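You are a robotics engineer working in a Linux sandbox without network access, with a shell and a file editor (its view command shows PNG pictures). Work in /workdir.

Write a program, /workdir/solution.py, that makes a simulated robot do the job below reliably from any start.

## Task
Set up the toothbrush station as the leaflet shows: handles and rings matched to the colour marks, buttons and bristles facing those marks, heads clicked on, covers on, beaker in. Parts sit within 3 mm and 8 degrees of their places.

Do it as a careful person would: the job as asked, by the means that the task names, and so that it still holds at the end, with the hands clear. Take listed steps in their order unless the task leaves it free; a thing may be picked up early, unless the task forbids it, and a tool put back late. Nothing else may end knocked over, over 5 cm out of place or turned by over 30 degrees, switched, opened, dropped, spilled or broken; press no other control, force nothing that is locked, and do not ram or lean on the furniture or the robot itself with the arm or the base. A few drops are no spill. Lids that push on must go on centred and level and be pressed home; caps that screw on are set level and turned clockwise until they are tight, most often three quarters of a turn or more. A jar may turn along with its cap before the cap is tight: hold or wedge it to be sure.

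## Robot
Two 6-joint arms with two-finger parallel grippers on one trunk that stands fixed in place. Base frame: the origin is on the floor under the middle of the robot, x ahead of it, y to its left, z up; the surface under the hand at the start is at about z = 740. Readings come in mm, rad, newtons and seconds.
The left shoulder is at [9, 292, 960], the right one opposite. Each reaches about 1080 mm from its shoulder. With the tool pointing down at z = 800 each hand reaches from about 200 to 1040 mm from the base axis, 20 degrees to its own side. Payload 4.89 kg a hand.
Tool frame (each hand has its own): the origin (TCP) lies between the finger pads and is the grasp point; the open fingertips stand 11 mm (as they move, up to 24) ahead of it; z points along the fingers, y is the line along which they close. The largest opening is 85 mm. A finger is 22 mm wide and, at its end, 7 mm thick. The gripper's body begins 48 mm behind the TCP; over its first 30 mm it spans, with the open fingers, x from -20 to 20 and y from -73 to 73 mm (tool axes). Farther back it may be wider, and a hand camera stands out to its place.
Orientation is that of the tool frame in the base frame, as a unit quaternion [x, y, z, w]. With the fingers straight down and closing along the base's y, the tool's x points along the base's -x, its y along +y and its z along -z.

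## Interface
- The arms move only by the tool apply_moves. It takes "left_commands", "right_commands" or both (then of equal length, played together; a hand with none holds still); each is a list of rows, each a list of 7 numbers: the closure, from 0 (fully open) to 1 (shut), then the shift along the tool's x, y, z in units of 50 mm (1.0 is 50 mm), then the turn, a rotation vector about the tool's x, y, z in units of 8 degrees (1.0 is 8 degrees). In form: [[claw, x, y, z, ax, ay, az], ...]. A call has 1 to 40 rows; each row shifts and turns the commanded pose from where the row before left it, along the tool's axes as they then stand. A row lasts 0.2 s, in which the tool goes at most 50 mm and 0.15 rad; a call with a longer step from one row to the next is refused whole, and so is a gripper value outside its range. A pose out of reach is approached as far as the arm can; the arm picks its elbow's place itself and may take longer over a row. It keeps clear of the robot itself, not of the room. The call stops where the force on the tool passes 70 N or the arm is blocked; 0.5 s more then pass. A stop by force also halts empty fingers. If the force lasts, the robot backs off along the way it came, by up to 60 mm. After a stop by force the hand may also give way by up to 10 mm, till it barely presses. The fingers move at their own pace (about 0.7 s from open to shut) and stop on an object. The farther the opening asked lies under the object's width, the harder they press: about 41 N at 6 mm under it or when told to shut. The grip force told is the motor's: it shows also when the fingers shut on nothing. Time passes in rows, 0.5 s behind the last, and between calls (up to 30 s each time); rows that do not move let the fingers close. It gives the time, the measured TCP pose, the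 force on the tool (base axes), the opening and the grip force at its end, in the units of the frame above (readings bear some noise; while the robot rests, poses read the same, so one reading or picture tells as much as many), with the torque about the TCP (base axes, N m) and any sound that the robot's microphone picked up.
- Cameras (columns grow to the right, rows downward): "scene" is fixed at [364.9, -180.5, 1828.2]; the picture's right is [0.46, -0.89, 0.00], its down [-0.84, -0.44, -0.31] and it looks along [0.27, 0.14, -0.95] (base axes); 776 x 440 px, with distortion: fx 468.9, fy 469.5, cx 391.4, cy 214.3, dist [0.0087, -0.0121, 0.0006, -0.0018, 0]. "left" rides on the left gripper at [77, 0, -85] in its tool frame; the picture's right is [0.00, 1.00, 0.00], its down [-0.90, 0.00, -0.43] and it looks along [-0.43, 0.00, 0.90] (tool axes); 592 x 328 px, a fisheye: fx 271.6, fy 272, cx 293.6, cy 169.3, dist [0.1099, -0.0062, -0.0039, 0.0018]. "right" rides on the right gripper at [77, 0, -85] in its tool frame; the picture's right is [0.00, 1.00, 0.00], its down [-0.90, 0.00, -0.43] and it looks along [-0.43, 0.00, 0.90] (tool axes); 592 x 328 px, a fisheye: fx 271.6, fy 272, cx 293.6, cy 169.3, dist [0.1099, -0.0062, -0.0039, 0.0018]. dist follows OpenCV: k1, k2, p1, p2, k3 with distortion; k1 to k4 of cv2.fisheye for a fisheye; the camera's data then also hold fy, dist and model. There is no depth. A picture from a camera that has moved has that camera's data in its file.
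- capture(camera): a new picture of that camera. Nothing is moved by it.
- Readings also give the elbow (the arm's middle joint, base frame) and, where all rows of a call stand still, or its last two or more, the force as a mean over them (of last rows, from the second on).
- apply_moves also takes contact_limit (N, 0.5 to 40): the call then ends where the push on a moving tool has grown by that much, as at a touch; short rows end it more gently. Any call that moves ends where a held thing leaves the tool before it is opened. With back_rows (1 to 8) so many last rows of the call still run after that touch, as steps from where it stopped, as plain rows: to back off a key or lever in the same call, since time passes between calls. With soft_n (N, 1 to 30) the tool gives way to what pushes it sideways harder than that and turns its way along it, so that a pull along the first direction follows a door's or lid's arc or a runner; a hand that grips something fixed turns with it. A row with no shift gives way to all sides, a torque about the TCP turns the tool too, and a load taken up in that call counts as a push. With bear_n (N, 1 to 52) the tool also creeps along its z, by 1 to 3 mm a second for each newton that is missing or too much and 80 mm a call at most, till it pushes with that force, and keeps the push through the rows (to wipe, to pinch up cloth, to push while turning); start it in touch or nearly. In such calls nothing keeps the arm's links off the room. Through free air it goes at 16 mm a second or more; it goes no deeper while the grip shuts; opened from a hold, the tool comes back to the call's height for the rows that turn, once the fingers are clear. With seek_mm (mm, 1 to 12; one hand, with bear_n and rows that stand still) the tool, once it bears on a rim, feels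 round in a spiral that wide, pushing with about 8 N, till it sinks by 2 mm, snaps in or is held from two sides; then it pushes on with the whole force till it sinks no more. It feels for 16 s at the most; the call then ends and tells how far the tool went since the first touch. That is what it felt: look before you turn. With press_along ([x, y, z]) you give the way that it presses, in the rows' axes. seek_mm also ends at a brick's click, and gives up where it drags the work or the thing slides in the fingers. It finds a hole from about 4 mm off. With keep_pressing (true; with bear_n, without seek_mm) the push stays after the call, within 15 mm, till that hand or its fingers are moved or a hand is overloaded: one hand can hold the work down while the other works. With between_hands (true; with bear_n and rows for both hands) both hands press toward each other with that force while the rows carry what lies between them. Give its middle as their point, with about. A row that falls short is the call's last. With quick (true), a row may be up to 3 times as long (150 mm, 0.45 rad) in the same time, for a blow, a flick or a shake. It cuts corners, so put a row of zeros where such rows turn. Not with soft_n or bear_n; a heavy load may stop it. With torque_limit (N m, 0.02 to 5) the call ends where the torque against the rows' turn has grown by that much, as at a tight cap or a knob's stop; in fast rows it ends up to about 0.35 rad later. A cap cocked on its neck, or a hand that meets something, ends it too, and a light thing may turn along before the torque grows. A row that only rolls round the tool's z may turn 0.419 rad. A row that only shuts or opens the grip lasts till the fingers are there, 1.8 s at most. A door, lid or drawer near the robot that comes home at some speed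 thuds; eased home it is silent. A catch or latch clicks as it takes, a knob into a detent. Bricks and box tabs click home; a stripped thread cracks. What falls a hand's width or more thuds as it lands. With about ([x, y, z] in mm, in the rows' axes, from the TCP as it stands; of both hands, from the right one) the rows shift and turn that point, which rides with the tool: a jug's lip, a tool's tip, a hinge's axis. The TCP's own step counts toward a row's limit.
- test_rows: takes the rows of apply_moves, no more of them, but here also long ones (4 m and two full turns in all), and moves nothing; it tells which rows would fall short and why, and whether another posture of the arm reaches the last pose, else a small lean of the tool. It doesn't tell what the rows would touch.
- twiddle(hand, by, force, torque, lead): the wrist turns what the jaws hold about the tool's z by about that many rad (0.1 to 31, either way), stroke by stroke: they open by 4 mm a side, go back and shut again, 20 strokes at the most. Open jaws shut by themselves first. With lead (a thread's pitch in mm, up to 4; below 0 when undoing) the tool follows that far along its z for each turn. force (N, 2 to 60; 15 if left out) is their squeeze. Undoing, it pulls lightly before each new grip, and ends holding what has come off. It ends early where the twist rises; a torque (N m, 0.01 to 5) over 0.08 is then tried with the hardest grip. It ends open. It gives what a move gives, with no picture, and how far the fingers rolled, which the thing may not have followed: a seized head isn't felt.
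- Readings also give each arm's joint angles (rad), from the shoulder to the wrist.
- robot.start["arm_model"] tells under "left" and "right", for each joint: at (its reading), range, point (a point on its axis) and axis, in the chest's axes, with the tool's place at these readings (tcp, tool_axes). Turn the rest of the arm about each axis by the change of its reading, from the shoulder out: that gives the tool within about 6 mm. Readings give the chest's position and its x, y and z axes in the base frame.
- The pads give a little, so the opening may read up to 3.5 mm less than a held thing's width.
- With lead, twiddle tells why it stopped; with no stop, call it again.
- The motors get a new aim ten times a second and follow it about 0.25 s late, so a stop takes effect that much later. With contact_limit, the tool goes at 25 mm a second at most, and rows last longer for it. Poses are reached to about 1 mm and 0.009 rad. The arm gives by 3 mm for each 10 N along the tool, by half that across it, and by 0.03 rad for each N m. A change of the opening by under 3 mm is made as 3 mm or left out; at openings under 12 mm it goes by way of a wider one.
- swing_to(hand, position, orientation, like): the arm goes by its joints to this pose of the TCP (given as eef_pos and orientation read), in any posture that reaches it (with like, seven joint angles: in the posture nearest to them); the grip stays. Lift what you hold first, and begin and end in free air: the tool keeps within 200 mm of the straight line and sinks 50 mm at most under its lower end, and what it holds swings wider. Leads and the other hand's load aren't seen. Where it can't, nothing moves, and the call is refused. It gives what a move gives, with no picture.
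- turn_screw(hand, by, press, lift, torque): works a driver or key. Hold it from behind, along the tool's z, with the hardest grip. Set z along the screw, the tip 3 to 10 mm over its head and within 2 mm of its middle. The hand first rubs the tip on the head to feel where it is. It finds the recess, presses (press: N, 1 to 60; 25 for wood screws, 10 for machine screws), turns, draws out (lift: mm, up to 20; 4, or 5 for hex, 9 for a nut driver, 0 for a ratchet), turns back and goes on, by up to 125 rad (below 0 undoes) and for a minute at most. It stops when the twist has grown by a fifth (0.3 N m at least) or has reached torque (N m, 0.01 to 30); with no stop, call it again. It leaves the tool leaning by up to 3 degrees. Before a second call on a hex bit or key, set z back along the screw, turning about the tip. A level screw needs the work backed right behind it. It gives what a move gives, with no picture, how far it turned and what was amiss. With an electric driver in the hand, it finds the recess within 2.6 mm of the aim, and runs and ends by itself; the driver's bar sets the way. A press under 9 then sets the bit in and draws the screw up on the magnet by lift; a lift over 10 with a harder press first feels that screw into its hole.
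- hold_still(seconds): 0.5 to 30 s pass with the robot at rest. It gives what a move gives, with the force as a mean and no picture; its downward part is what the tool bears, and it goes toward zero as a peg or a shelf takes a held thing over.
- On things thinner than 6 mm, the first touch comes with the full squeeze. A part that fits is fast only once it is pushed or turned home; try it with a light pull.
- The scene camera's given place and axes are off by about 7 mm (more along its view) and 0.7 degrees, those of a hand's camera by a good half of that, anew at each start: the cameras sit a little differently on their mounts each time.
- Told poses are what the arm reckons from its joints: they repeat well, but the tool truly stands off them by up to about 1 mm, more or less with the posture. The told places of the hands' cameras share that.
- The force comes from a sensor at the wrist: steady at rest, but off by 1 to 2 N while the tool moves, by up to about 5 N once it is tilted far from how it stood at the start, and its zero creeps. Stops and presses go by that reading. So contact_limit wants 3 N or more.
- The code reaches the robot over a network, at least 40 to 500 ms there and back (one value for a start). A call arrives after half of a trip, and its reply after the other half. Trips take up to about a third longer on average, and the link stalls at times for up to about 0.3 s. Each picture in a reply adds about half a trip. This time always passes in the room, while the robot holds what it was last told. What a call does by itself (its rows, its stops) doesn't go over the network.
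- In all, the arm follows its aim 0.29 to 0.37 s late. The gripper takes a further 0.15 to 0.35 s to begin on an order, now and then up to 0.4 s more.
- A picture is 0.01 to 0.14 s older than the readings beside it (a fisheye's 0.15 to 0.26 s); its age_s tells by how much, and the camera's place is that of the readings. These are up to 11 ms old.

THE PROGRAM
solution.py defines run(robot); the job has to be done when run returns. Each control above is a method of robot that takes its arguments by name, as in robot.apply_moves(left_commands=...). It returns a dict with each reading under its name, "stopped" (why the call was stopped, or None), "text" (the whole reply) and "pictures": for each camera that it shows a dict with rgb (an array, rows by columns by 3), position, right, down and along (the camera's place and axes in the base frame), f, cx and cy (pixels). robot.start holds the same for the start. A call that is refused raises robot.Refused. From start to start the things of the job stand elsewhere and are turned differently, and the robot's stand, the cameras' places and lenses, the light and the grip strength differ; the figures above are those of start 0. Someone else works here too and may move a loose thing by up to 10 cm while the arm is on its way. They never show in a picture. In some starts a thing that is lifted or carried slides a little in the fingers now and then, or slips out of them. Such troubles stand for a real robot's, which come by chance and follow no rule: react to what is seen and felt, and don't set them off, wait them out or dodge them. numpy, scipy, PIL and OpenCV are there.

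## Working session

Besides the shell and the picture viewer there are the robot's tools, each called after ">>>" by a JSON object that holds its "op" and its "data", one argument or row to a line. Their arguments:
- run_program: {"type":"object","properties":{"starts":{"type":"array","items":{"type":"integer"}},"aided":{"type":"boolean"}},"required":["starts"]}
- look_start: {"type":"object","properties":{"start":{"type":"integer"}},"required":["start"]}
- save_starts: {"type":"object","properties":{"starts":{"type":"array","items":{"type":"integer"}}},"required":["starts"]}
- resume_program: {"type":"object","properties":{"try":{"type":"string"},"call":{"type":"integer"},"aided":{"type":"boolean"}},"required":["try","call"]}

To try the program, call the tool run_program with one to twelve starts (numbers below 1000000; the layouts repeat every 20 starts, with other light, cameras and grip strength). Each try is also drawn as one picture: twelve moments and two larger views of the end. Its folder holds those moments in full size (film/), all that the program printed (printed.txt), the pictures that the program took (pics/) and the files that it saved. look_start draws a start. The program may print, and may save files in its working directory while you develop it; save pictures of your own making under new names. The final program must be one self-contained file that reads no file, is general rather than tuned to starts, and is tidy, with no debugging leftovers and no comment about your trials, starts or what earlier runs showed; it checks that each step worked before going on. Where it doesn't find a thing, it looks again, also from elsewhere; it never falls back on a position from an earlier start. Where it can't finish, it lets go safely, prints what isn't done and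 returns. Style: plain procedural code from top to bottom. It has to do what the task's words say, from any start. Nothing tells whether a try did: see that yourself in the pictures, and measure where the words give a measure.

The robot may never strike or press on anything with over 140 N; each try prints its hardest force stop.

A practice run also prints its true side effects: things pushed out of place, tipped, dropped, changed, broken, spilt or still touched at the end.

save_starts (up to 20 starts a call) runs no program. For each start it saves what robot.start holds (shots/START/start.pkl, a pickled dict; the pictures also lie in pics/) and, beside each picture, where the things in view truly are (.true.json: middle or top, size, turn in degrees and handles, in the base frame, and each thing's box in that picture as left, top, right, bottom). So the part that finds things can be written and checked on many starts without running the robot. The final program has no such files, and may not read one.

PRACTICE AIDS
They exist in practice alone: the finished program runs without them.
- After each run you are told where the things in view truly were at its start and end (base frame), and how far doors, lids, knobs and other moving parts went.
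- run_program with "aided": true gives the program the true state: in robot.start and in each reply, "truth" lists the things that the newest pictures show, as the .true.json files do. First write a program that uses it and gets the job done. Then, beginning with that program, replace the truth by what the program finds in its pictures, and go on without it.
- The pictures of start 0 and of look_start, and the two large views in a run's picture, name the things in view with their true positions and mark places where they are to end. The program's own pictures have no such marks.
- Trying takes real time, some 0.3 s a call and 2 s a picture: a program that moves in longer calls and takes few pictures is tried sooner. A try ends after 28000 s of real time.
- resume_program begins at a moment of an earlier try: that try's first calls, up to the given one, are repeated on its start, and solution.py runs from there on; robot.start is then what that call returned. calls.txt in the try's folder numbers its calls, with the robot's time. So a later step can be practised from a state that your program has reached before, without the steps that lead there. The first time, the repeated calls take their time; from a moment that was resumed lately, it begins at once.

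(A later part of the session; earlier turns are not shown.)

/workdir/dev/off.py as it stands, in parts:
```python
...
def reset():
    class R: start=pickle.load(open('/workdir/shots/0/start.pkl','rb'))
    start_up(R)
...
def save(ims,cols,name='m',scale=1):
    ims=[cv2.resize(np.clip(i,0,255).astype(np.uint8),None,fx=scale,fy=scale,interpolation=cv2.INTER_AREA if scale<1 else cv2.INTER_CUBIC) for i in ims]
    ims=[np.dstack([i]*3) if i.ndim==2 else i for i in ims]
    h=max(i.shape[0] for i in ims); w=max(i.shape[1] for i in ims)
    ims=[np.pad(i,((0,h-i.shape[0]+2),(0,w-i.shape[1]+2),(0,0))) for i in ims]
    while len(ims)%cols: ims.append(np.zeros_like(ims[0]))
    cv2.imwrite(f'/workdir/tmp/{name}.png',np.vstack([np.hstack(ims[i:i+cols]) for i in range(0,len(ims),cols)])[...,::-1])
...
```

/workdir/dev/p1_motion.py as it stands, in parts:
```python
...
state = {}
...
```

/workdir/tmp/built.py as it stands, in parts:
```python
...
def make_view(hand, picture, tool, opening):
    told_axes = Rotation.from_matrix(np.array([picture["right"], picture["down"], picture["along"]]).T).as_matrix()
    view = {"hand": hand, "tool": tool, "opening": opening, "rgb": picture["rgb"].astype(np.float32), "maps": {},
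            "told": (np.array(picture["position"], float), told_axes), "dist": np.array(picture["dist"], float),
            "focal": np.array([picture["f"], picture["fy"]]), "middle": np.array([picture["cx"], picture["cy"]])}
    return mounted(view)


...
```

```bash
cd /workdir && cat dev/p4_find.py dev/p5_plan.py
```

```text
# ---------------------------------------------------------------- finding things

WORK_AREA = (270.0, 1030.0, -620.0, 680.0)


def area_around(place, radius):
    return place[0] - radius, place[0] + radius + 0.1, place[1] - radius, place[1] + radius + 0.1


def grid_over(area, cell):
    return np.stack(np.meshgrid(np.arange(*area[:2], cell), np.arange(*area[2:], cell), indexing="ij"), axis=-1)


def from_above(views, paint, grid, height):
    """How much the views together see the paint at this height over each cell."""
    points = np.dstack([grid, np.full(grid.shape[:2], TABLE + height)])
    seen, total = 0.0, 1e-6
    for view in views:
        pixels = project(view, points)
        weight = sample(view["free"], pixels) * (300 / np.linalg.norm(points - view["place"], axis=-1)) ** 2
        seen, total = seen + weight * sample(paint_map(view, paint), pixels), total + weight
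    return np.float32(seen / total)


def contrast(image, inside, outside):
    return cv2.filter2D(image, -1, inside / inside.sum() - outside / outside.sum(), borderType=cv2.BORDER_REPLICATE)


def best_placing(grid, cell, radius, yaws, score_of):
    """The best score and pose of a pattern. score_of gets the x and y of a patch of cells in the pattern's frame."""
    patch = grid_over(area_around((0, 0), radius // cell * cell), cell)
    best = (-np.inf,)
    for yaw in yaws:
        score = score_of(*np.moveaxis(patch @ turn([0, 0, yaw])[:2, :2], -1, 0))
        best = max(best, (score.max(), yaw, score.argmax()))
    return best[0], upright(grid.reshape(-1, 2)[best[2]], best[1])


def slab(x, y, length, width):
    """The cells on a slab, and those around it."""
    gap = np.maximum(abs(x) - length / 2, abs(y) - width / 2)
    return gap < -2, (gap > 3) & (gap < 12)


def find_base(views, area=WORK_AREA):
    """The base's pose; None if it is not seen."""
    grid = grid_over(area, 4.0)
    white, coloured = (from_above(views, paint, grid, BASE_TOP) for paint in ("white", "coloured"))

    def score_of(x, y):
        top, around = slab(x, y, 300, 90)
        off_socket = np.min([abs(x - socket) for socket in SOCKETS], axis=0)
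        top &= (off_socket > 20) | (y > 18)
        return contrast(coloured, (off_socket < 15) & (abs(y + 31) < 7), top) + contrast(white, top, around)

    score, pose = best_placing(grid, 4.0, 172, range(0, 360, 3), score_of)
    return fit(views, base_solid([]), pose, (5, 5, 0, 0, 0, 3), (8, 5, 3))[0] if score > 0.45 else None


def read_marks(views, base):
    """The colours of the base's marks, in the order of the sockets."""
    spots = placed(base, [[(x + dx, -31, 0) for dx in range(-12, 13, 3)] for x in SOCKETS])[..., :2]
    shares = np.array([from_above(views, colour, spots, BASE_TOP).mean(axis=1) for colour in COLOURS])
    return [COLOURS[k] for k in linear_sum_assignment(-shares.T)[1]]


def find_rack(views, area=WORK_AREA):
    """The pose of the grey plate that holds the heads; None if it is not seen."""
    grid = grid_over(area, 3.0)
    white, wood, table = (from_above(views, paint, grid, RACK_TOP) for paint in ("white", "wood", "table"))
    grey = np.minimum(white, 0.75) - 0.4 * wood - 0.2 * table

    def score_of(x, y):
        top, around = slab(x, y, 210, 54)
        sides = [around & (y > 27), around & (y < -27), around & (abs(x) > 105)]
        return np.min([contrast(grey, top, side) for side in sides], axis=0)

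    score, pose = best_placing(grid, 3.0, 126, range(0, 180, 3), score_of)
    return fit(views, RACK, pose, (5, 5, 0, 0, 0, 3), (6, 3, 1.5))[0] if score > 0.15 else None


# For each kind: the heights at which it is looked for, the radii (from, to) that show its paint there,
# and the radii that do not.
SIGNS = {"handle": ((10, 60, 110), (0, 12), (22, 28)), "ring": ((6,), (7, 11), (15, 20)),
         "head": ((25, 40, 55, 66), (0, 3.5), (9, 13)), "cover": ((83,), (0, 11), (16, 20)),
         "beaker": ((10, 45, 78), (0, 25), (40, 46))}


def likely_places(views, kind, colour, area, most):
    """The places where the views together suggest a standing part of this kind, the likeliest first."""
    heights, inner, outer = SIGNS[kind]
    paint = solid_of(kind, colour)[-1 if kind == "cover" else 0][0]
    grid = grid_over(area, 2.0)
    radii = np.linalg.norm(grid_over(area_around((0, 0), outer[1] // 2 * 2), 2.0), axis=-1)
    inside, outside = ((low <= radii) & (radii <= high) for low, high in (inner, outer))
    score = np.mean([contrast(from_above(views, paint, grid, height), inside, outside) for height in heights], axis=0)
    peaks = (score == ndimage.maximum_filter(score, 11)) & (score > max(0.04, 0.3 * score.max()))
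    return grid[peaks][np.argsort(-score[peaks])[:most]]


def nearest_views(views, place, most=5):
    """The nearest of the views that show the place."""
    showing = [view for view in views if sample(view["free"], project(view, place[None]))[0] > 0.5]
    return sorted(showing, key=lambda view: np.linalg.norm(view["place"] - place))[:most]


def find_standing(views, kind, colour, area):
    """The standing parts of this kind in the area, as (agreement, pose), the surest first."""
    solid, found = solid_of(kind, colour), []
    for place in likely_places(views, kind, colour, area, 5 if colour else 12):
        near = nearest_views(views, at_height(place, TABLE + length_of(solid) / 2))
        if near:
            pose = fit(near, solid, upright(place), (8, 8, 0, 0, 0, 0), (8, 4, 2, 1))[0]
            found.append((agreement(near, solid, pose, 1.2), pose))
    found.sort(key=lambda entry: -entry[0])
    return [entry for k, entry in enumerate(found)
            if all(np.linalg.norm(entry[1][0] - other[1][0]) > 18 for other in found[:k])]


def best_yaw(views, solid, pose, yaws):
    """Of the fits that start with the solid turned by these yaws, the one that agrees best."""
    starts = [fit(views, solid, (pose[0], pose[1] @ turn([0, 0, yaw])), (2, 2, 0, 0, 0, 10), (2, 1))[0] for yaw in yaws]
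    best = max(starts, key=lambda start: agreement(views, solid, start, 0.5))
    return fit(views, solid, best, (2, 2, 0.3, 0, 0, 15), (1.2, 1, 0.7))[0]


def button_seen(views, colour, pose):
    """From about 1 if the views show the handle's white button and bar on its front, to about -1 if on its back."""
    sums = np.zeros(2)
    for view in views:
        for side in (1, -1):
            facing = -side * unit(view["place"] - placed(pose, [0, 0, 70])) @ pose[1][:, 1]
            pixels = project(view, placed(pose, [[(x, -13.6 * side, z) for z in (44, 51, 58, 83, 86, 89)] for x in (-9.5, 0, 9.5)]))
            if facing > 0.15 and sample(view["free"], pixels).min() > 0.5:
                left, middle, right = sample(paint_map(view, colour), pixels)
                flanks = np.minimum(left, right)
                sums += facing * np.array([side * np.mean(flanks * (1 - 2 * middle)), np.mean(flanks)])
    return sums[0] / (sums[1] + 0.1)


def with_yaw(views, kind, colour, pose):
    """The pose of a standing handle or head with its yaw measured."""
    if kind == "head":
        return best_yaw(views, HEAD, pose, range(0, 360, 24))
    if kind == "handle":
        pose = best_yaw(views, handle_solid(colour), pose, range(0, 180, 20))
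        return pose if button_seen(views, colour, pose) > 0 else (pose[0], pose[1] @ turn([0, 0, 180]))
    return pose


# ---------------------------------------------------------------- obstacles

CELL = 4.0
LEVELS = np.arange(6.0, 270.0, 8.0)


def carve(views, area=WORK_AREA):
    """Notes the space through which the views see the bare table."""
    grid = grid_over(WORK_AREA, CELL)
    clear = state.setdefault("clear", np.zeros((*grid.shape[:2], len(LEVELS)), np.float32))
    chosen = np.all((grid >= area[::2]) & (grid <= area[1::2]), axis=-1)
    points = np.stack(np.broadcast_arrays(grid[chosen, :1], grid[chosen, 1:], TABLE + LEVELS), axis=-1)
    for view in views:
        bare = cv2.erode(paint_map(view, "table") * view["free"], np.ones((2, 2), np.uint8))
        clear[chosen] += sample(bare, project(view, points))


def footprint(points, grid, margin=0.0):
    """The cells of the grid that lie under the points' hull, or within the margin of it."""
    corners = cv2.convexHull(np.float32(points[:, :2]))[:, 0]
    sides = unit(np.roll(corners, -1, axis=0) - corners)[:, ::-1] * [1, -1]
    near = np.all((grid > corners.min(axis=0) - margin) & (grid < corners.max(axis=0) + margin), axis=-1)
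    near[near] = (grid[near] @ sides.T - np.sum(sides * corners, axis=1)).max(axis=1) < margin
    return near


def heights_over(grid, ignored=()):
    """How high the things on the table stand over each cell: the known ones, and all that was not seen through."""
    seen_through = state["clear"] > 1.5
    seen_through[..., -1] = True
    unknown = np.where(seen_through[..., 0], 0.0, LEVELS[seen_through.argmax(axis=-1)])
    for row in range(1, len(unknown)):  # The leaflet leans back from its foot.
        unknown[row] = np.minimum(unknown[row], np.maximum(unknown[row - 1], 30) + 3.5 * CELL)
    cells = np.moveaxis((grid - WORK_AREA[::2]) / CELL, -1, 0)
    heights = ndimage.map_coordinates(ndimage.grey_opening(unknown, 3), cells, order=0, mode="nearest")
    things = [thing for thing in state["things"] if thing["pose"]]
    for thing in things:
        heights[footprint(placed(thing["pose"], np.vstack([points for _, points in thing["solid"]])), grid, 14)] = 0
    for thing in things:
        if not any(thing is other for other in ignored):
            for _, points in thing["solid"]:
                points = placed(thing["pose"], points)
                under = footprint(points, grid, 0.5)
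                heights[under] = np.maximum(heights[under], points[:, 2].max() - TABLE)
    return heights


def clearance_near(place, ignored):
    """A function that tells how far points near the place stay from everything but the table and the ignored things."""
    grid = grid_over(area_around(place, 180), 3.0)
    levels = np.arange(0.0, 290.0, 3.0)
    free = heights_over(grid, ignored)[..., None] <= levels
    field = (ndimage.distance_transform_edt(free) - ndimage.distance_transform_edt(~free)) * 3.0
    origin = at_height(grid[0, 0], TABLE)
    return lambda points: ndimage.map_coordinates(field, ((points - origin) / 3.0).T, order=1, cval=50.0).min() - 1.0


def gripper_points(opening):
    """Points on the outside of the fingers, the gripper's body, the camera and the wrist, in the tool frame."""
    clouds = [cone(*[(z, 42) for z in range(-78, -190, -16)], (-78, 30), (-200, 60), (-240, 75))[::2],
              box(range(45, 101, 11), range(-24, 25, 12), (-62, -85, -110))]
    for block in finger_blocks(opening):
        side = block[:len(block) // 2]
        loop = np.linspace(side, np.roll(side, -1, axis=0), 7).reshape(-1, 3)
        clouds += [loop * [share, 1, 1] for share in (-1, -0.5, 0, 0.5, 1)]
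    return np.vstack(clouds)


# ---------------------------------------------------------------- choosing grips

# For each kind: how high over its foot the TCP holds it, its width there, and how far under that the fingers are told to close.
GRIPS = {"handle": (119.0, 27.0, 9.0), "ring": (26.7, 22.0, 4.0), "head": (32.0, 13.5, 13.5),
         "cover": (75.0, 26.0, 4.0), "beaker": (75.0, 57.0, 4.0)}
# For each kind: how high over its place its foot is clear of what takes it.
ENTRY = {"handle": 20.0, "ring": 31.0, "head": 22.0, "cover": 79.0, "beaker": 12.0}


def open_width(kind, width):
    return width + (15 if kind == "head" else 11)


def tool_on(pose, kind, yaw, pitch):
    """The pose of the tool that holds a standing part, turned by yaw against the part."""
    raised = 9 * abs(np.sin(np.radians(pitch))) if kind == "ring" else 0.0
    return joined(pose, (UP * (GRIPS[kind][0] + raised), pointing_down(yaw, pitch)))


def merit_of(hand, tool, rise, room):
    """How good a tool pose is, by its clearance and by how easily the arm reaches it and rises from it."""
    if not in_reach(hand, *tool) or not in_reach(hand, tool[0] + UP * rise, tool[1]):
        return -np.inf
    _, stretch, roll = posture(hand, at_height(tool[0], TRAVEL_HEIGHT), tool[1])
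    return (min(room, 6) * 3 + min(room, 15) * 0.3 - max(0, stretch - 780) * 0.04 - max(0, abs(roll) - 140) * 0.05
            - max(0, -SIDE[hand] * tool[0][1]) * 0.004)


def plan_move(part, goal, at_goal, hands=tuple(SIDE)):
    """The best way to bring a standing part to the goal pose: a dict with the hand, the grip and the goal, or None."""
    kind = part["kind"]
    room_here, room_there = clearance_near(part["pose"][0], [part]), clearance_near(goal[0], [part] + at_goal)
    yaws = range(0, 360, 90 if kind == "handle" else 15)
    best = None
    for pitch in (0, 10, -10, 20, -20, 30, -30):
        ends = []
        for pose, room, rise in ((part["pose"], room_here, 45), (goal, room_there, ENTRY[kind] + 10)):
            merits = {}
            for yaw in yaws:
                width = GRIPS[kind][1] + (4 if kind == "handle" and yaw % 180 else 0)
                tool = tool_on(pose, kind, yaw, pitch)
                clear = room(placed(tool, gripper_points(open_width(kind, width))))
                merits.update({(hand, yaw): (merit_of(hand, tool, rise, clear), clear, width) for hand in hands})
            ends.append(merits)
        for (hand, yaw), (merit, clear, width) in ends[0].items():
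            for last_yaw in [yaw] if kind in ("handle", "head") else yaws:
                last_merit, last_clear, _ = ends[1][hand, last_yaw]
                total = merit + last_merit - abs(pitch) * (0.3 if kind == "ring" else 0.15) - abs(np.sin(np.radians(last_yaw))) * 1.5
                if total > (best["merit"] if best else -np.inf):
                    best = {"merit": total, "hand": hand, "yaw": yaw, "last yaw": last_yaw, "pitch": pitch,
                            "width": width, "clearance": min(clear, last_clear)}
    return best
```

```bash
cd /workdir && cat dev/p6_look.py dev/p7_work.py
```

```text
# ---------------------------------------------------------------- getting about

def rise(robot, hand, height, **options):
    place, axes = tool_pose(hand)
    return move(robot, hand, (at_height(place, height), axes), **options)


def park(robot, hand):
    if hand not in state["parked"]:
        if tool_pose(hand)[0][2] < LOOK_HEIGHT - 5:
            rise(robot, hand, TRAVEL_HEIGHT, rest=0)
        move(robot, hand, (np.array([470.0, 530.0 * SIDE[hand], 1080.0]), pointing_down(0)), rest=0)
        state["parked"].add(hand)


def travel(robot, hand, place, axes, hanging=0.0):
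    """Brings the tool to a pose from above, with the other arm out of the way. What it holds hangs that far down."""
    park(robot, "left" if hand == "right" else "right")
    state["parked"].discard(hand)
    here, turned = tool_pose(hand)
    height = TRAVEL_HEIGHT if hanging else LOOK_HEIGHT
    goals = [(at_height(here, height), turned)] if here[2] < height - 5 else []
    if hanging:
        way = np.linspace(here, place, 40)[:, None, :2] + rim(0, 35)[::4, :2]
        if heights_over(way, [state["held"]]).max() > TRAVEL_HEIGHT - hanging - 12 - TABLE:
            nearer = min(here[0], place[0], 700.0)
            goals += [(np.array([nearer, here[1], height]), turned), (np.array([nearer, place[1], height]), axes)]
    if place[2] < height:
        goals.append((at_height(place, height), axes))
    return move(robot, hand, *goals, (place, axes), step=35.0 if hanging else 45.0)


def look_around(robot, hand, target, turns=(-55, 0, 55), pitch=8, height=LOOK_HEIGHT):
    """Views of the target from several sides."""
    heading = posture(hand, target, FINGERS_DOWN)[0]
    poses = [viewing_pose(target, height, heading + yaw, pitch) for yaw in turns]
    if abs(lean_and_yaw(hand, *tool_pose(hand))[1] - heading - turns[-1]) < abs(lean_and_yaw(hand, *tool_pose(hand))[1] - heading - turns[0]):
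        poses.reverse()
    views = []
    for pose in poses:
        travel(robot, hand, *pose)
        views.append(look(robot, hand))
    return views


def nearer_hand(place):
    return "left" if place[1] > 0 else "right"


# ---------------------------------------------------------------- keeping track of the things

WANTED = ([("handle", colour) for colour in COLOURS] + [("ring", colour) for colour in COLOURS]
          + [("head", None)] * 4 + [("cover", None)] * 4 + [("beaker", None)])
SURE = {"handle": 0.28, "ring": 0.33, "head": 0.22, "cover": 0.36, "beaker": 0.3}


def new_thing(kind, colour, solid, pose=None):
    state["things"].append({"kind": kind, "colour": colour, "solid": solid, "pose": pose, "slot": None})
    return state["things"][-1]


def middle_of(thing):
    return placed(thing["pose"], [0, 0, length_of(thing["solid"]) / 2])


def is_taken(place, thing):
    """Whether another known thing stands at the place."""
    for other in state["things"]:
        if other is not thing and other["pose"] and not (other["kind"] == "rack" and thing["kind"] == "head"):
            points = placed(other["pose"], np.vstack([points for _, points in other["solid"]]))
            if footprint(points, place[None, :2], 4)[0]:
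                return True
    return False


def search(thing, views, area):
    """Looks for a part in the area; notes its pose if it is found."""
    kind, colour = thing["kind"], thing["colour"]
    if kind == "head":
        pegs = [joined(state["rack"]["pose"], upright((x, 0), 0, RACK_TOP)) for x in PEGS] if state["rack"]["pose"] else []
        found = [(1.0, pose) for pose in pegs if nearest_views(views, pose[0])]
    else:
        found = find_standing(views, kind, colour, area)
    for share, pose in found:
        if share > SURE[kind] and not is_taken(pose[0], thing):
            near = nearest_views(views, pose[0] + UP * length_of(thing["solid"]) / 2, 4)
            thing["pose"] = with_yaw(near, kind, colour, pose)
            return True
    return False


def follow(thing, views):
    """Checks that a loose part is where it was, or finds it nearby."""
    near = nearest_views(views, middle_of(thing))
    if len(near) < 2:
        return False
    pose = fit(near, thing["solid"], thing["pose"], (3, 3, 0, 0, 0, 0), (3, 1.5, 1))[0]
    if agreement(near, thing["solid"], pose, 1.2) > SURE[thing["kind"]]:
        thing["pose"] = pose
        return True
    return thing["kind"] != "head" and search(thing, views, area_around(pose[0], 130))


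def follow_fixture(fixture, views):
    """Checks that the base or the rack is where it was, or finds it nearby; what stands in it goes along."""
    old = fixture["pose"]
    pose = fit(views, fixture["solid"], old, (3, 3, 0.5, 0, 0, 1), (3, 1.5, 1))[0]
    if agreement(views, fixture["solid"], pose, 1.2) < 0.3:
        finder = find_rack if fixture["kind"] == "rack" else find_base
        pose = finder(views, area_around(old[0], 280))
        if pose is None or agreement(views, fixture["solid"], pose, 1.5) < 0.3:
            return False
        if fixture["kind"] == "rack" and abs(wrap(yaw_of(pose[1]) - yaw_of(old[1]))) > 90:
            pose = pose[0], pose[1] @ turn([0, 0, 180])
    outline = placed(old, fixture["solid"][0][1])
    for thing in state["things"]:
        if thing["pose"] and thing is not fixture and footprint(outline, thing["pose"][0][None, :2])[0]:
            thing["pose"] = joined(pose, relative(old, thing["pose"]))
    fixture["pose"] = pose
    return True


def survey_views(robot):
    views = []
    for hand in ("right", "left"):
        for x, y in ((480, 140), (480, 490), (650, 380), (650, 40), (800, 130), (800, 430)):
            travel(robot, hand, np.array([x, y * SIDE[hand] + 20, 1065.0]), pointing_down(0, -10))
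            views.append(look(robot, hand))
    return views


def calibrate(robot, hand, views):
    """Measures how the hand's camera sits on its mount, from views of the base from all round."""
    base = state["base"]
    target = placed(base["pose"], UP * BASE_TOP)
    more = []
    for yaw, pitch in ((-140, -10), (-70, 15), (0, 28), (70, 15), (140, -10)):
        more += look_around(robot, hand, target, [yaw], pitch, 1020.0)
    own = [view for view in views if view["hand"] == hand] + more
    base["pose"], change = fit(own, base["solid"], base["pose"], (5, 5, 1, 0, 0, 3, 5, 5, 5, 1, 1, 1), (12, 8, 5, 3, 2, 1, 1))
    state["mount"][hand] = state["mount"][hand] + change[6:]
    return more


def survey(robot):
    """Finds the base, calibrates both cameras on it, and finds all the parts and obstacles."""
    views = survey_views(robot)
    pose = find_base(views)
    if pose is None:
        return False
    state["marks"] = read_marks(views, pose)
    state["base"] = new_thing("base", None, base_solid(state["marks"]), pose)
    for hand in ("left", "right"):
        views += calibrate(robot, hand, views)
    views = [mounted(view) for view in views]
    carve(views)
    state["rack"] = new_thing("rack", None, RACK, find_rack(views[:12]))
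    for kind, colour in WANTED:
        search(new_thing(kind, colour, solid_of(kind, colour)), views[:12], WORK_AREA)
    return True


def check_up_on(robot, hand, part):
    """Looks at a loose part from several sides, and at all that stands around it."""
    target = middle_of(part)
    views = look_around(robot, hand, target)
    carve(views, area_around(target, 180))
    if part["kind"] == "head":
        follow_fixture(state["rack"], views)
    for thing in state["things"]:
        if thing is not part and thing["kind"] in SURE and thing["pose"] and thing["slot"] is None:
            if np.linalg.norm(middle_of(thing) - target) < 170:
                follow(thing, views)
    if not follow(part, views):
        return []
    part["pose"] = with_yaw(views, part["kind"], part["colour"], part["pose"])
    return views


# ---------------------------------------------------------------- picking up

def slack_of(kind, shift, yaw):
    return shift, shift, 0.3, 0, 0, yaw if kind in ("handle", "head") else 0


def pick_up(robot, part, plan, views):
    """Goes down to a standing part, looking at it on the way, and grips it. Returns its pose in the tool frame."""
    hand, kind, solid = plan["hand"], part["kind"], part["solid"]
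    over_top = length_of(solid) - GRIPS[kind][0] + 24
    close_views = []
    set_fingers(robot, hand, open_width(kind, plan["width"]))
    for lift in (over_top + 55, over_top + 10, 0):
        place, axes = tool_on(part["pose"], kind, plan["yaw"], plan["pitch"])
        if not close_views:
            stopped = travel(robot, hand, place + UP * lift, axes)
        else:
            above = at_height(place, tool_pose(hand)[0][2]), axes
            stopped = move(robot, hand, above, (place + UP * lift, axes), step=5.0, contact_limit=4)
        close_views.append(look(robot, hand))
        pose = fit(close_views[-2:] + views * (len(close_views) == 1), solid, part["pose"], slack_of(kind, 2, 5), (2.5, 1.2, 0.7))[0]
        if stopped or agreement(close_views[-1:], solid, pose, 1.0) < 0.2:
            return None
        part["pose"] = pose
    place, axes = tool_on(part["pose"], kind, plan["yaw"], plan["pitch"])
    shift, twist = relative(tool_pose(hand), (place, axes))
    if np.linalg.norm(shift) > 1.3 or np.linalg.norm(turn_of(twist)) > 1.5:
        move(robot, hand, (place, axes), step=2.0, contact_limit=4)
    width = set_fingers(robot, hand, plan["width"] - GRIPS[kind][2])
    if abs(width - plan["width"]) > 2.2:
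        return None
    place, axes = relative(tool_pose(hand), part["pose"])
    state["held"], part["pose"] = part, None
    return place * [1, 0, 1], axes


def is_holding(hand, plan):
    return state["reading"][hand + "_gripper_width"] > plan["width"] - 2.5


def measure_held(view, part, held):
    """The pose of the held part in the tool frame, as the view shows it; it may have slid or swung in the fingers."""
    tool, solid = view["tool"], part["solid"]
    yaw = 2 if part["kind"] in ("handle", "head") else 0
    pads = joined(tool, (UP * 12, np.eye(3)))
    known = joined(tool, held)
    best = fit([view], solid, known, (0.5, 0.5, 0.3, 0.3, 0.7, yaw), (1.5, 0.8, 0.6), pads)[0]
    to_beat = agreement([view], solid, best, 0.5) * 1.1 + 0.02
    for slide, swing in ((0, 0), (4, 0), (9, 0), (-4, 0), (0, 5), (0, -5), (0, 12), (0, -12)):
        start = nudged(known, pads, np.array([0, 0, slide, 0, swing, 0.0]))
        pose = fit([view], solid, start, (3, 0.5, 5, 0.5, 6, yaw), (4, 2, 1, 0.6), pads)[0]
        share = agreement([view], solid, pose, 0.5)
        if share > to_beat:
            best, to_beat = pose, share
    return relative(tool, best)


# ---------------------------------------------------------------- putting in place

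# For each kind: how high its foot ends over the handle's foot (the beaker's: over the table), and how high
# over that it may still be once its fit guides it.
FITS = {"handle": (0.0, 13.0), "ring": (118.0, 5.5), "head": (127.0, 18.0), "cover": (118.0, 11.0), "beaker": (22.0, 7.5)}
SEARCH = np.array([(0, 0), (0, 0), (1, 0), (-1, 0), (0, 1), (0, -1), (1, 1), (-1, -1), (1, -1), (-1, 1), (2, 0), (-2, 0),
                   (0, 2), (0, -2), (2, 1.5), (-2, -1.5), (2, -1.5), (-2, 1.5)], float)


def stack_of(slot):
    return [thing for thing in state["things"] if thing["slot"] == slot]


def place_for(kind, slot):
    """The pose in which a part is to end, by the base alone."""
    spot = (SEAT, 0, FITS[kind][0]) if kind == "beaker" else (SOCKETS[slot], 0, 14 + FITS[kind][0])
    return joined(state["base"]["pose"], (np.array(spot), np.eye(3)))


def measure_goal(views, kind, slot):
    """The pose in which a part is to end, from close views of what takes it."""
    base = state["base"]
    near = [(paint, points) for paint, points in base["solid"]]
    base["pose"] = fit(views, near, base["pose"], (2, 2, 0.3, 0, 0, 0.5), (2, 1, 0.7))[0]
    goal = place_for(kind, slot)
    if kind in ("handle", "beaker"):
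        return goal
    foot = place_for("handle", slot)
    solid = [(paint, points + UP * FITS[thing["kind"]][0]) for thing in stack_of(slot) for paint, points in thing["solid"][:3]]
    solid[0] = solid[0][0], np.maximum(solid[0][1], [-99, -99, 30])
    foot = fit(views, solid, foot, (0.5, 0.5, 0.3, 0.5, 0.5, 1), (2, 1, 0.6))[0]
    return at_height(placed(foot, UP * (140 if kind == "head" else 125)), goal[0][2]), goal[1]


def tool_for(goal, held, lift, shift=(0.0, 0.0)):
    """The tool pose that holds the part so high over the goal, shifted along and across the fingers."""
    place, axes = joined(goal, inverse(held))
    across = unit(axes[:, 1] * [1, 1, 0])
    return place + UP * lift + np.cross(UP, across) * shift[0] + across * shift[1], axes


def height_over(goal, hand, held):
    return placed(tool_pose(hand), held[0])[2] - goal[0][2]


def bring_over(robot, part, plan, slot, held):
    """Carries the part to just over its place. Returns that place and the part's pose in the hand, both measured there."""
    hand, kind = plan["hand"], part["kind"]
    spin = turn([0, 0, plan["last yaw"] - plan["yaw"]])
    rise(robot, hand, tool_pose(hand)[0][2] + 30, step=8.0, rest=0)
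    views = []
    for lift, shift in ((None, -20), (ENTRY[kind] + 28, -20), (ENTRY[kind] + 6, 0)):
        if not is_holding(hand, plan):
            return None
        goal = place_for(kind, slot) if len(views) < 2 else measure_goal(views[1:], kind, slot)
        place, axes = tool_for((goal[0], goal[1] @ spin), held, lift or 0, (shift, 0))
        if lift is None:
            travel(robot, hand, at_height(place, TRAVEL_HEIGHT + 10), axes, hanging=held[0][2])
        else:
            move(robot, hand, (place, axes), step=15.0)
        if not is_holding(hand, plan):
            return None
        view = look(robot, hand)
        held = measure_held(view, part, held)
        views.append(without(view, part["solid"], joined(view["tool"], held)))
        if lift is None and not follow_fixture(state["base"], views):
            return None
    goal = measure_goal(views[1:], kind, slot)
    return (goal[0], goal[1] @ spin), held


def lower_into_place(robot, part, plan, goal, held):
    """Lowers the part gently, a little further aside each time it meets a rim, until its fit guides it."""
    hand, kind = plan["hand"], part["kind"]
    for shift in SEARCH * (1.5 if kind in ("ring", "beaker") else 1.0):
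        height = height_over(goal, hand, held)
        move(robot, hand, tool_for(goal, held, height, shift), step=2.0)
        if kind == "cover":
            bristles = goal[0] - state["base"]["pose"][1][:, 1] * 1.5, goal[1]
            stopped = move(robot, hand, tool_for(bristles, held, height, shift), tool_for(bristles, held, 62, shift),
                           tool_for(goal, held, 45, shift), step=2.5, contact_limit=4, rest=0)
            stopped = stopped or move(robot, hand, tool_for(goal, held, 14), step=5.0, contact_limit=4)
        if kind != "cover" or not stopped:
            move(robot, hand, tool_for(goal, held, -1.5, shift * (kind != "cover")), step=1.5, contact_limit=4)
        if not is_holding(hand, plan):
            return None
        held = measure_held(look(robot, hand), part, held)
        if height_over(goal, hand, held) < FITS[kind][1]:
            return held
        rise(robot, hand, tool_pose(hand)[0][2] + 4, step=4.0)
    return None


def click_home(robot, plan, goal, held):
    """Pushes a head down its shaft until it snaps."""
    hand = plan["hand"]
    state["snapped"] = False
    for force in (30, 38):
        down = (-UP @ tool_pose(hand)[1]).tolist()
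        play(robot, hand, [[closure(hand), 0, 0, 0, 0, 0, 0]] * 10, bear_n=force, press_along=down)
        if state["snapped"]:
            return True
    return False


def measure_placed(views, part, goal):
    """The pose of a part that was let go at the goal, or a little over it."""
    yaw = 3 if part["kind"] in ("handle", "head") else 0
    solid = part["solid"]
    poses = [fit(views, solid, (goal[0] + UP * lift, goal[1]), (1.5, 1.5, 2, 1, 1, yaw), (3, 1.5, 0.7))[0] for lift in (0, 4.5, 9)]
    shares = [agreement(views, solid, pose) for pose in poses]
    return poses[int(np.argmax(shares))], max(shares)


def settle_cover(robot, part, plan, goal):
    """A cover that rests on the ring is shifted a little and let go again, until it drops over the ring."""
    hand = plan["hand"]
    for shift in SEARCH[1:] * 0.6:
        pose, _ = measure_placed([look(robot, hand)], part, goal)
        if pose[0][2] < goal[0][2] + 3:
            return
        set_fingers(robot, hand, plan["width"] - GRIPS["cover"][2])
        place, axes = tool_pose(hand)
        aim = tool_for(goal, relative((place, axes), (at_height(place, pose[0][2]), goal[1])), 0, shift)[0]
        move(robot, hand, (place + UP * 1.5, axes), (at_height(aim, place[2] + 1.5), axes), step=1.5)
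        rise(robot, hand, place[2] - 9, step=1.5, contact_limit=3)
        set_fingers(robot, hand, open_width("cover", plan["width"]))


def install(robot, part, slot, plan):
    """Brings one part to its place; tells whether it sits there."""
    hand, kind = plan["hand"], part["kind"]
    views = check_up_on(robot, hand, part)
    if not views:
        part["pose"] = None
        return False
    plan = plan_move(part, place_for(kind, slot), stack_of(slot), [hand])
    held = plan and pick_up(robot, part, plan, views)
    if not held:
        if plan:
            set_fingers(robot, hand, open_width(kind, plan["width"]))
        return False
    measured = bring_over(robot, part, plan, slot, held)
    held = measured and lower_into_place(robot, part, plan, *measured)
    if not held:
        raise RuntimeError("the %s did not go in" % kind)
    goal = measured[0]
    clicked = kind != "head" or click_home(robot, plan, goal, held)
    set_fingers(robot, hand, open_width(kind, plan["width"]))
    state["held"] = None
    if kind == "cover":
        settle_cover(robot, part, plan, goal)
    views = [look(robot, hand)]
    rise(robot, hand, tool_pose(hand)[0][2] + length_of(part["solid"]) - GRIPS[kind][0] + 45, step=15.0)
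    views.append(look(robot, hand))
    part["pose"], share = measure_placed(views, part, goal)
    part["slot"] = slot
    return clicked and share > 0.2 and abs(part["pose"][0][2] - goal[0][2]) < 3


def next_job(kind):
    """Of the loose parts of this kind and the places open for them: the easiest part for the hardest place."""
    order = list(FITS)
    jobs = []
    for slot in [len(SOCKETS)] if kind == "beaker" else range(len(SOCKETS)):
        if len(stack_of(slot)) == (0 if kind == "beaker" else order.index(kind)):
            parts = [thing for thing in state["things"] if thing["kind"] == kind and thing["pose"] and thing["slot"] is None
                     and (thing["colour"] is None or thing["colour"] == state["marks"][slot])]
            plans = [(plan_move(part, place_for(kind, slot), stack_of(slot)), part, slot) for part in parts]
            plans = [entry for entry in plans if entry[0]]
            if plans:
                jobs.append(max(plans, key=lambda entry: entry[0]["merit"]))
    if not jobs:
        return None
    return (max if kind in ("handle", "ring") else min)(jobs, key=lambda entry: entry[0]["merit"])


def run(robot):
    start_up(robot)
    survey(robot)
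    for kind in FITS:
        for _ in range(8):
            job = next_job(kind)
            if job is None:
                break
            plan, part, slot = job
            install(robot, part, slot, plan)
    for hand in SIDE:
        park(robot, hand)
```

```bash
cd /workdir && cat dev/dbg1.py dev/off.py dev/build.py; ls runs/017_start0; ls runs/017_start0/pics | head; ls start0/pics
```

```text
# ---- dev logging (not part of the final program)
import pickle, time, traceback
LOG=[]; _f=open('out.txt','w'); CTX={'tag':'','truth':[],'calls':0}
np.set_printoptions(precision=1,suppress=True,linewidth=200)
def P(*a):
    _f.write(' '.join(('%.2f'%x if isinstance(x,(float,np.floating)) else str(x)) for x in a)+'\n'); _f.flush()
def nm(p): return p['kind']+(' '+p['colour'] if p['colour'] else '')
def vs_truth(part,pose,truth=None):
    if not pose: return 'None'
    k=part['kind']; c=placed(pose,[0,-0.9 if k=='head' else 0,{'handle':74.5,'ring':4.5,'head':35,'cover':42,'beaker':41,'base':17}.get(k,0)])
    L=[t for t in (truth or CTX['truth'] or []) if ' '+k in t['name'] and (not part['colour'] or part['colour'] in t['name'])]
    if not L: return ''
    t=min(L,key=lambda t:np.linalg.norm(t['centre']-c)); d=c-t['centre']
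    if np.linalg.norm(d)>30 and k=='head': return ''
    return 'err%s'%d+(' yaw%+.0f'%wrap(yaw_of(pose[1])-t['yaw']) if k in('handle','head','base') else '')+(' truetilt%d'%t['tilt'] if t['tilt']>1 else '')
class Spy:
    def __init__(s,r): s.r=r; s.start=r.start; s.Refused=r.Refused
    def capture(s,**k):
        c=s.r.capture(**k); CTX['calls']+=1; CTX['truth']=c.get('truth'); h=k['camera']
        pic=dict(c['pictures'][h]); pic['rgb']=cv2.imencode('.png',pic['rgb'])[1]
        LOG.append(dict(hand=h,tag=CTX['tag'],tool=tool_pose(h),pic=pic,truth=c.get('truth'),width=state['reading'][h+'_gripper_width'],call=CTX['calls'])); return c
    def apply_moves(s,**k):
        r=s.r.apply_moves(**k); CTX['calls']+=1; h='left' if 'left_commands' in k else 'right'
        if (r['stopped'] and 'as much as was asked' not in r['stopped']) or r.get('heard'): P('      !! call',CTX['calls'],'t',r['clock'],CTX['tag'],np.array(r[h+'_eef_pos']),'F',np.array(r[h+'_ft_force']),'w',r[h+'_gripper_width'],(r['stopped'] or '')[:110],r.get('heard',''))
        return r
def spy(name,after=None,before=None):
    if name not in globals(): return
    f=globals()[name]
    def g(*a,**k):
        old=CTX['tag']; CTX['tag']=name if name not in('measure_held','measure_goal','measure_placed') else old
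        if before: before(*a,**k)
        r=f(*a,**k)
        if after: after(r,*a,**k)
        CTX['tag']=old; return r
    globals()[name]=g
def _held(r,view,part,held):
    LOG[-1].update(held=r,before=held,part=nm(part))
    d=relative(held,r) ; P('    held #%d'%(len(LOG)-1),r[0],'moved',(r[0]-held[0]),turn_of(r[1]@held[1].T),'ag',agreement([view],part['solid'],joined(view['tool'],r),.5),vs_truth(part,joined(view['tool'],r)))
def _survey(r,robot):
    P('survey',r,'mount',state['mount']); TT=[t for l in LOG for t in l['truth'] or []]
    if TT: P('  ','; '.join(nm(t)+' '+vs_truth(t,t['pose'],TT) for t in state['things']))
    else: P('  missing',[nm(t) for t in state['things'] if not t['pose']])
def _inst(robot,part,slot,plan):
    P('== install',nm(part),'slot',slot,'call',CTX['calls'],'t',state['reading']['clock'],part['pose'][0],{k:(round(float(v),1) if isinstance(v,float) else v) for k,v in plan.items()})
    SNAP.append((CTX['calls'],pickle.dumps({k:(np.float16(v) if k=='clear' else v) for k,v in state.items() if k!='reading'}) if KEEP else None))
SNAP=[]; KEEP=False
spy('survey',_survey)
spy('install',lambda r,*a:P('   ->',r),_inst)
spy('check_up_on',lambda r,robot,hand,part:P('  check #%d'%(len(LOG)-1),len(r),vs_truth(part,part['pose']),'ag',agreement(r,part['solid'],part['pose'],1.2),'button %.1f'%button_seen(r,part['colour'],part['pose']) if part['kind']=='handle' else ''))
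spy('pick_up',lambda r,robot,part,plan,*a:P('  pick #%d'%(len(LOG)-1),r and r[0],'w',state['reading'][plan['hand']+'_gripper_width'],state['reading'][plan['hand']+'_gripper_force'],r and vs_truth(part,joined(tool_pose(plan['hand']),r)),{k:plan[k] for k in('yaw','last yaw','pitch')},'clear',plan['clearance']))
spy('measure_held',_held)
spy('bring_over')
spy('measure_goal',lambda r,views,kind,slot:P('    goal',r[0],'vs base',relative(place_for(kind,slot),r)[0],'base',vs_truth(state['base'],state['base']['pose'])))
spy('lower_into_place',lambda r,robot,part,plan,goal,held:P('  lowered',r and height_over(goal,plan['hand'],r)))
spy('click_home',lambda r,robot,plan,goal,held:P('  click',r,'F',state['reading'][plan['hand']+'_ft_force'][2],'h',height_over(goal,plan['hand'],held)))
spy('settle_cover')
spy('measure_placed',lambda r,views,part,goal:P('  placed #%d'%(len(LOG)-1),relative(goal,r[0])[0],turn_of(relative(goal,r[0])[1]),'ag',r[1],vs_truth(part,r[0])))
_run=run
def run(robot):
    t0=time.time()
    try: _run(Spy(robot))
    except Exception: P(traceback.format_exc())
    P('end t',state['reading']['clock'],'calls',CTX['calls'],'real',time.time()-t0,'cpu',time.process_time())
    pickle.dump(dict(log=LOG,mount=state['mount']),open('log.pkl','wb'))
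# offline helpers
import sys,glob,pickle,json,time
sys.path.insert(0,'/workdir/dev')
import build
exec(compile(build.source(),'/workdir/tmp/built.py','exec')); open('/workdir/tmp/built.py','w').write(build.source())
np.set_printoptions(precision=2,suppress=True,linewidth=200)
def reset():
    class R: start=pickle.load(open('/workdir/shots/0/start.pkl','rb'))
    start_up(R)
reset()
def survey_log(s): return pickle.load(open(glob.glob(f'/workdir/runs/0[01][089]_start{s}/log.pkl')[0],'rb'))
def view_of(l): return make_view(l['hand'],l['pic'],l['tool'],l['width'])
def truth_of(log):
    T={}
    for l in log:
        for t in l['truth'] or []: T[(t['name'],tuple(t['centre']))]=t
    return list(T.values())
def save(ims,cols,name='m',scale=1):
    ims=[cv2.resize(np.clip(i,0,255).astype(np.uint8),None,fx=scale,fy=scale,interpolation=cv2.INTER_AREA if scale<1 else cv2.INTER_CUBIC) for i in ims]
    ims=[np.dstack([i]*3) if i.ndim==2 else i for i in ims]
    h=max(i.shape[0] for i in ims); w=max(i.shape[1] for i in ims)
    ims=[np.pad(i,((0,h-i.shape[0]+2),(0,w-i.shape[1]+2),(0,0))) for i in ims]
    while len(ims)%cols: ims.append(np.zeros_like(ims[0]))
    cv2.imwrite(f'/workdir/tmp/{name}.png',np.vstack([np.hstack(ims[i:i+cols]) for i in range(0,len(ims),cols)])[...,::-1])
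def draw(v,solid,pose,crop=None,sc=4,reach=.7,im=None):
    E=find_edges(v,solid,pose,reach); uv=project(v,placed(pose,E[0]))
    c=project(v,placed(pose,np.vstack([p for _,p in solid]))); c=((c.min(0)+c.max(0))/2).astype(int)
    x0,y0=(c-crop if crop else (0,0)); w,h=(2*crop,2*crop) if crop else (592,328)
    M=np.array([[sc,0,-x0*sc],[0,sc,-y0*sc]],float)
    im=cv2.warpAffine(np.clip(v['rgb'],0,255).astype(np.uint8),M,(int(w*sc),int(h*sc)),flags=cv2.INTER_CUBIC)
    for p,q,wt in zip(uv,E[1],E[3]):
        cv2.circle(im,tuple(((p-[x0,y0])*sc).round().astype(int).tolist()),0,(255,0,0),-1)
        if wt>.2: cv2.circle(im,tuple(((q-[x0,y0])*sc).round().astype(int).tolist()),0,(255,255,0),-1)
    return im
def cal_views(s):
    reset(); state['mount']=dict(pickle.load(open('/workdir/dev/cal20.pkl','rb'))[s]); log=survey_log(s)
    return [view_of(l) for l in log],truth_of(log)
def kind_of(t):
    n=t['name']
    for k in ('handle','ring','head','cover','beaker'):
        if ' '+k in n: return k,(n.split()[0] if k in('handle','ring') else None)
    return 'base',None
def residuals(V,S,p,R=None,reach=1.0):
    R={} if R is None else R
    for v in V:
        E=find_edges(v,S,p,reach); e=-misses(v,p,E)*np.linalg.norm(placed(p,E[0])-v['place'],axis=1)/272
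        zs=np.unique(np.vstack([q for _,q in S])[:,2].round(1)); zs=zs if len(zs)<12 else zs[(zs<50)]
        for q,ee,w in zip(E[0],e,E[3]):
            k=np.argmin(abs(zs-q[2])); key=(float(zs[k]),'rim') if abs(zs[k]-q[2])<.06 else (float(q[2]//15*15+7.5),'side')
            R.setdefault(key+(int(np.hypot(*q[:2])/4),) if key[1]=='rim' and len(S)>1 and S[0][0]!='any' and abs(q[2]-8.5)<1 else key,[]).append((ee,w))
    return R
def show_res(R): print('   '+'; '.join(f'{k} n{len(a)} w{a[:,1].mean():.2f} {np.median(a[a[:,1]>.3,0]):+.2f}' for k in sorted(R) for a in [np.array(R[k])] if (a[:,1]>.3).sum()>8).replace("'",""))
import sys,glob
def source(extra=()):
    return ''.join(open(f).read() for f in sorted(glob.glob('/workdir/dev/p[0-9]_*.py'))+list(extra))
if __name__=='__main__':
    open('/workdir/solution.py','w').write(source(sys.argv[1:]))
calls.txt
film
film.png
log.pkl
out.txt
pics
printed.txt
solution.py
000_left.json
000_left.png
000_right.json
000_right.png
000_scene.json
000_scene.png
004_right.json
004_right.png
006_right.json
006_right.png
000_left.json
000_left.png
000_right.json
000_right.png
000_scene.json
000_scene.png
```

View /workdir/start0/pics/000_scene.png

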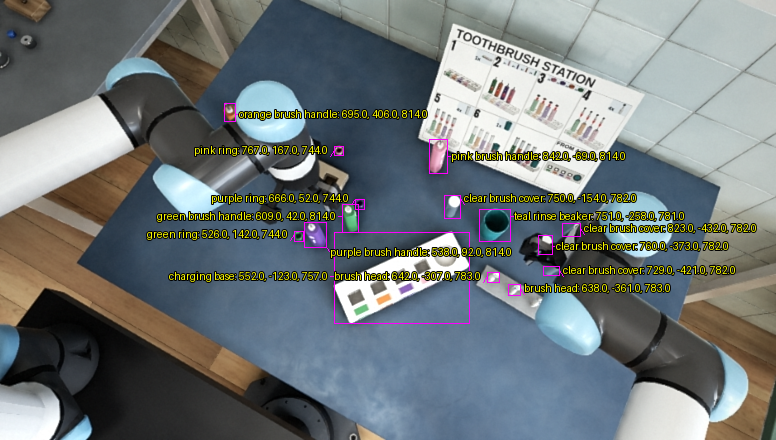

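```bash
cd /workdir && grep -n -A14 "install head" runs/017_start0/out.txt | cut -c1-220 | head -70
```

```text
99:== install head slot 0 call 278 t 502.20 [ 643.8 -307.2  748.1] {'merit': 43.2, 'hand': 'right', 'yaw': 0, 'last yaw': 0, 'pitch': 0, 'width': 13.5, 'clearance': 9.1}
100-  check #120 3 err[ 0.9 -0.4  0.7] yaw+1 ag 0.64 
101-  pick #123 None w 28.50 0.10 None {'yaw': 0, 'last yaw': 0, 'pitch': 0} clear 9.69
102-   -> False
103:== install head slot 0 call 294 t 541.90 [ 635.9 -417.1  748.7] {'merit': 43.4, 'hand': 'right', 'yaw': 0, 'last yaw': 0, 'pitch': 0, 'width': 13.5, 'clearance': 9.7}
104-  check #126 3  ag 0.55 
105-  pick #129 None w 28.50 0.00 None {'yaw': 0, 'last yaw': 0, 'pitch': 0} clear 7.00
106-   -> False
107:== install head slot 0 call 308 t 578.60 [ 639.8 -361.7  749.2] {'merit': 42.6, 'hand': 'right', 'yaw': 0, 'last yaw': 0, 'pitch': 0, 'width': 13.5, 'clearance': 7.1}
108-  check #132 3 err[ 1.  -0.2  1.5] yaw+2 ag 0.59 
109-  pick #135 None w 28.50 0.00 None {'yaw': 0, 'last yaw': 0, 'pitch': 0} clear 7.43
110-   -> False
111:== install head slot 0 call 322 t 618.10 [ 643.6 -307.1  749.5] {'merit': 42.7, 'hand': 'right', 'yaw': 0, 'last yaw': 0, 'pitch': 0, 'width': 13.5, 'clearance': 7.4}
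112-  check #138 3 err[ 0.7 -0.5  1.3] yaw-3 ag 0.64 
113-  pick #141 [ 0.   0.  32.6] w 13.70 41.40 err[1.2 0.1 1.2] yaw-2 {'yaw': 0, 'last yaw': 0, 'pitch': 0} clear 7.29
114-    held #142 [-5.5 -0.4 39.6] moved [-5.6 -0.4  7. ] [ 0.3 -7.8 -0. ] ag 0.43 err[ 1.  -0.8 -6.2] yaw-2
115-    held #143 [-5.5  0.9 40.7] moved [0.1 1.3 1.1] [-0.4  1.2 -2.1] ag 0.40 err[ 1.  -0.7 -7.3] yaw+0 truetilt8
116-    goal [461.5 -52.9 881.8] vs base [0.1 0.6 0. ] base err[-0.1  0.8  1.3] yaw-0
117-    held #144 [-5.7  1.3 40.7] moved [-0.2  0.3 -0.1] [-0.1  0.  -0.8] ag 0.45 err[ 1.  -0.5 -7.4] yaw+1 truetilt8
118-    goal [462.  -53.6 881.1] vs base [1.3 0.7 0. ] base err[-1.9  2.   1.3] yaw-0
119-    held #145 [-2.5  1.3 42.2] moved [3.1 0.  1.6] [-0.   4.3 -0.1] ag 0.46 err[ 0.1  0.4 -9.2] yaw+2 truetilt10
120-  lowered 14.08
121-  click False F 36.10 h 2.51
122-      !! call 349 t 679.80 install [462.7 -52.8 924.6] F [ 0.2 -0.3  0. ] w 28.90  thud
123-  placed #147 [-2.9  0.2  5.8] [0.7 1.1 4.6] ag 0.29 
124-   -> False
125:== install head slot 1 call 352 t 682.40 [ 635.5 -417.   749.4] {'merit': 42.7, 'hand': 'right', 'yaw': 0, 'last yaw': 0, 'pitch': 0, 'width': 13.5, 'clearance': 7.3}
126-  check #150 3  ag 0.59 
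127-  pick #153 None w 28.90 0.00 None {'yaw': 0, 'last yaw': 0, 'pitch': 0} clear 7.07
128-   -> False
129:== install head slot 1 call 366 t 714.90 [ 640.7 -361.8  749.1] {'merit': 42.6, 'hand': 'right', 'yaw': 0, 'last yaw': 0, 'pitch': 0, 'width': 13.5, 'clearance': 7.0}
130-  check #156 3 err[0.7 0.1 1.1] yaw-2 ag 0.60 
131-  pick #159 None w 28.90 0.10 None {'yaw': 0, 'last yaw': 0, 'pitch': 0} clear 7.01
132-   -> False
133:== install head slot 1 call 380 t 749.10 [ 636.1 -416.6  749. ] {'merit': 42.6, 'hand': 'right', 'yaw': 0, 'last yaw': 0, 'pitch': 0, 'width': 13.5, 'clearance': 7.0}
134-  check #162 3  ag 0.57 
135-  pick #165 None w 28.90 0.00 None {'yaw': 0, 'last yaw': 0, 'pitch': 0} clear 6.96
136-   -> False
137:== install head slot 1 call 394 t 781.60 [ 640.7 -361.7  749. ] {'merit': 42.6, 'hand': 'right', 'yaw': 0, 'last yaw': 0, 'pitch': 0, 'width': 13.5, 'clearance': 6.9}
138-  check #168 3 err[ 0.6 -0.1  1.1] yaw+0 ag 0.59 
139-  pick #171 None w 28.90 0.00 None {'yaw': 0, 'last yaw': 0, 'pitch': 0} clear 7.00
140-   -> False
141-== install cover slot 0 call 408 t 814.30 [ 751.4 -154.3  740. ] {'merit': 45.0, 'hand': 'right', 'yaw': 0, 'last yaw': 0, 'pitch': 0, 'width': 26.0, 'clearance': 32.6}
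142-  check #174 3 err[ 1.5 -0.1  0. ] ag 0.68 
143-  pick #177 [ 0.4 -0.  75.1] w 26.20 23.50 err[ 1.8  1.4 -0. ] {'yaw': 0, 'last yaw': 0, 'pitch': 0} clear 32.60
144-    held #178 [ 1.4  0.6 75.1] moved [ 1.   0.6 -0. ] [ 0.2  0.5 -0. ] ag 0.51 err[ 1.3  0.8 -0.4] truetilt7
145-    held #179 [ 4.8  1.1 64.9] moved [  3.4   0.5 -10.2] [ 0.  -2.4 -0. ] ag 0.50 err[-4.7  3.2  9.2] truetilt14
146-    goal [474.9 -68.1 862.1] vs base [-0.   0.5  0. ] base err[-4.5 -1.1  0.2] yaw-1
147-    held #180 [ 1.8  1.2 74.9] moved [-3.   0.1 10. ] [-0.1  2.1  0. ] ag 0.56 err[1.8 1.  0.9] truetilt24
148-    goal [501.1 -89.4 841.8] vs base [-0.  0.  0.] base err[-3.8 -0.7 -2.4] yaw-2
149-    held #181 [ 2.   1.  74.9] moved [ 0.2 -0.2  0. ] [ 0.1  0.  -0. ] ag 0.34 err[1.1 0.7 1.4] truetilt40
150-    held #182 [ 3.3  1.  72.6] moved [ 1.3 -0.  -2.3] [0.7 4.6 0.1] ag 0.40 err[ 1.  -0.7  3.8] truetilt40
151-    held #183 [-0.6  0.9 71.1] moved [-3.9 -0.1 -1.5] [-0.3 -7.2  0. ] ag 0.33 err[-1.   2.   2.6] truetilt44
```

```bash
cd /workdir && cat >> dev/off.py <<'EOF'
def load_run(d):
    D=pickle.load(open(glob.glob(f'/workdir/runs/{d}/log.pkl')[0],'rb')); reset(); state['mount']=D['mount']
    return D['log']
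def V(l):
    pic=dict(l['pic']); pic['rgb']=cv2.imdecode(pic['rgb'],1) if pic['rgb'].ndim<3 else pic['rgb']
    return make_view(l['hand'],pic,l['tool'],l['width'])
EOF
cat > tmp/a1.py <<'EOF'
exec(open('/workdir/dev/off.py').read())
L=load_run('017_start0')
save([V(L[i])['rgb'] for i in (120,121,122,123,140,141,142,143,144)],3)
EOF
python3 tmp/a1.py
```

```text
(no output)
```

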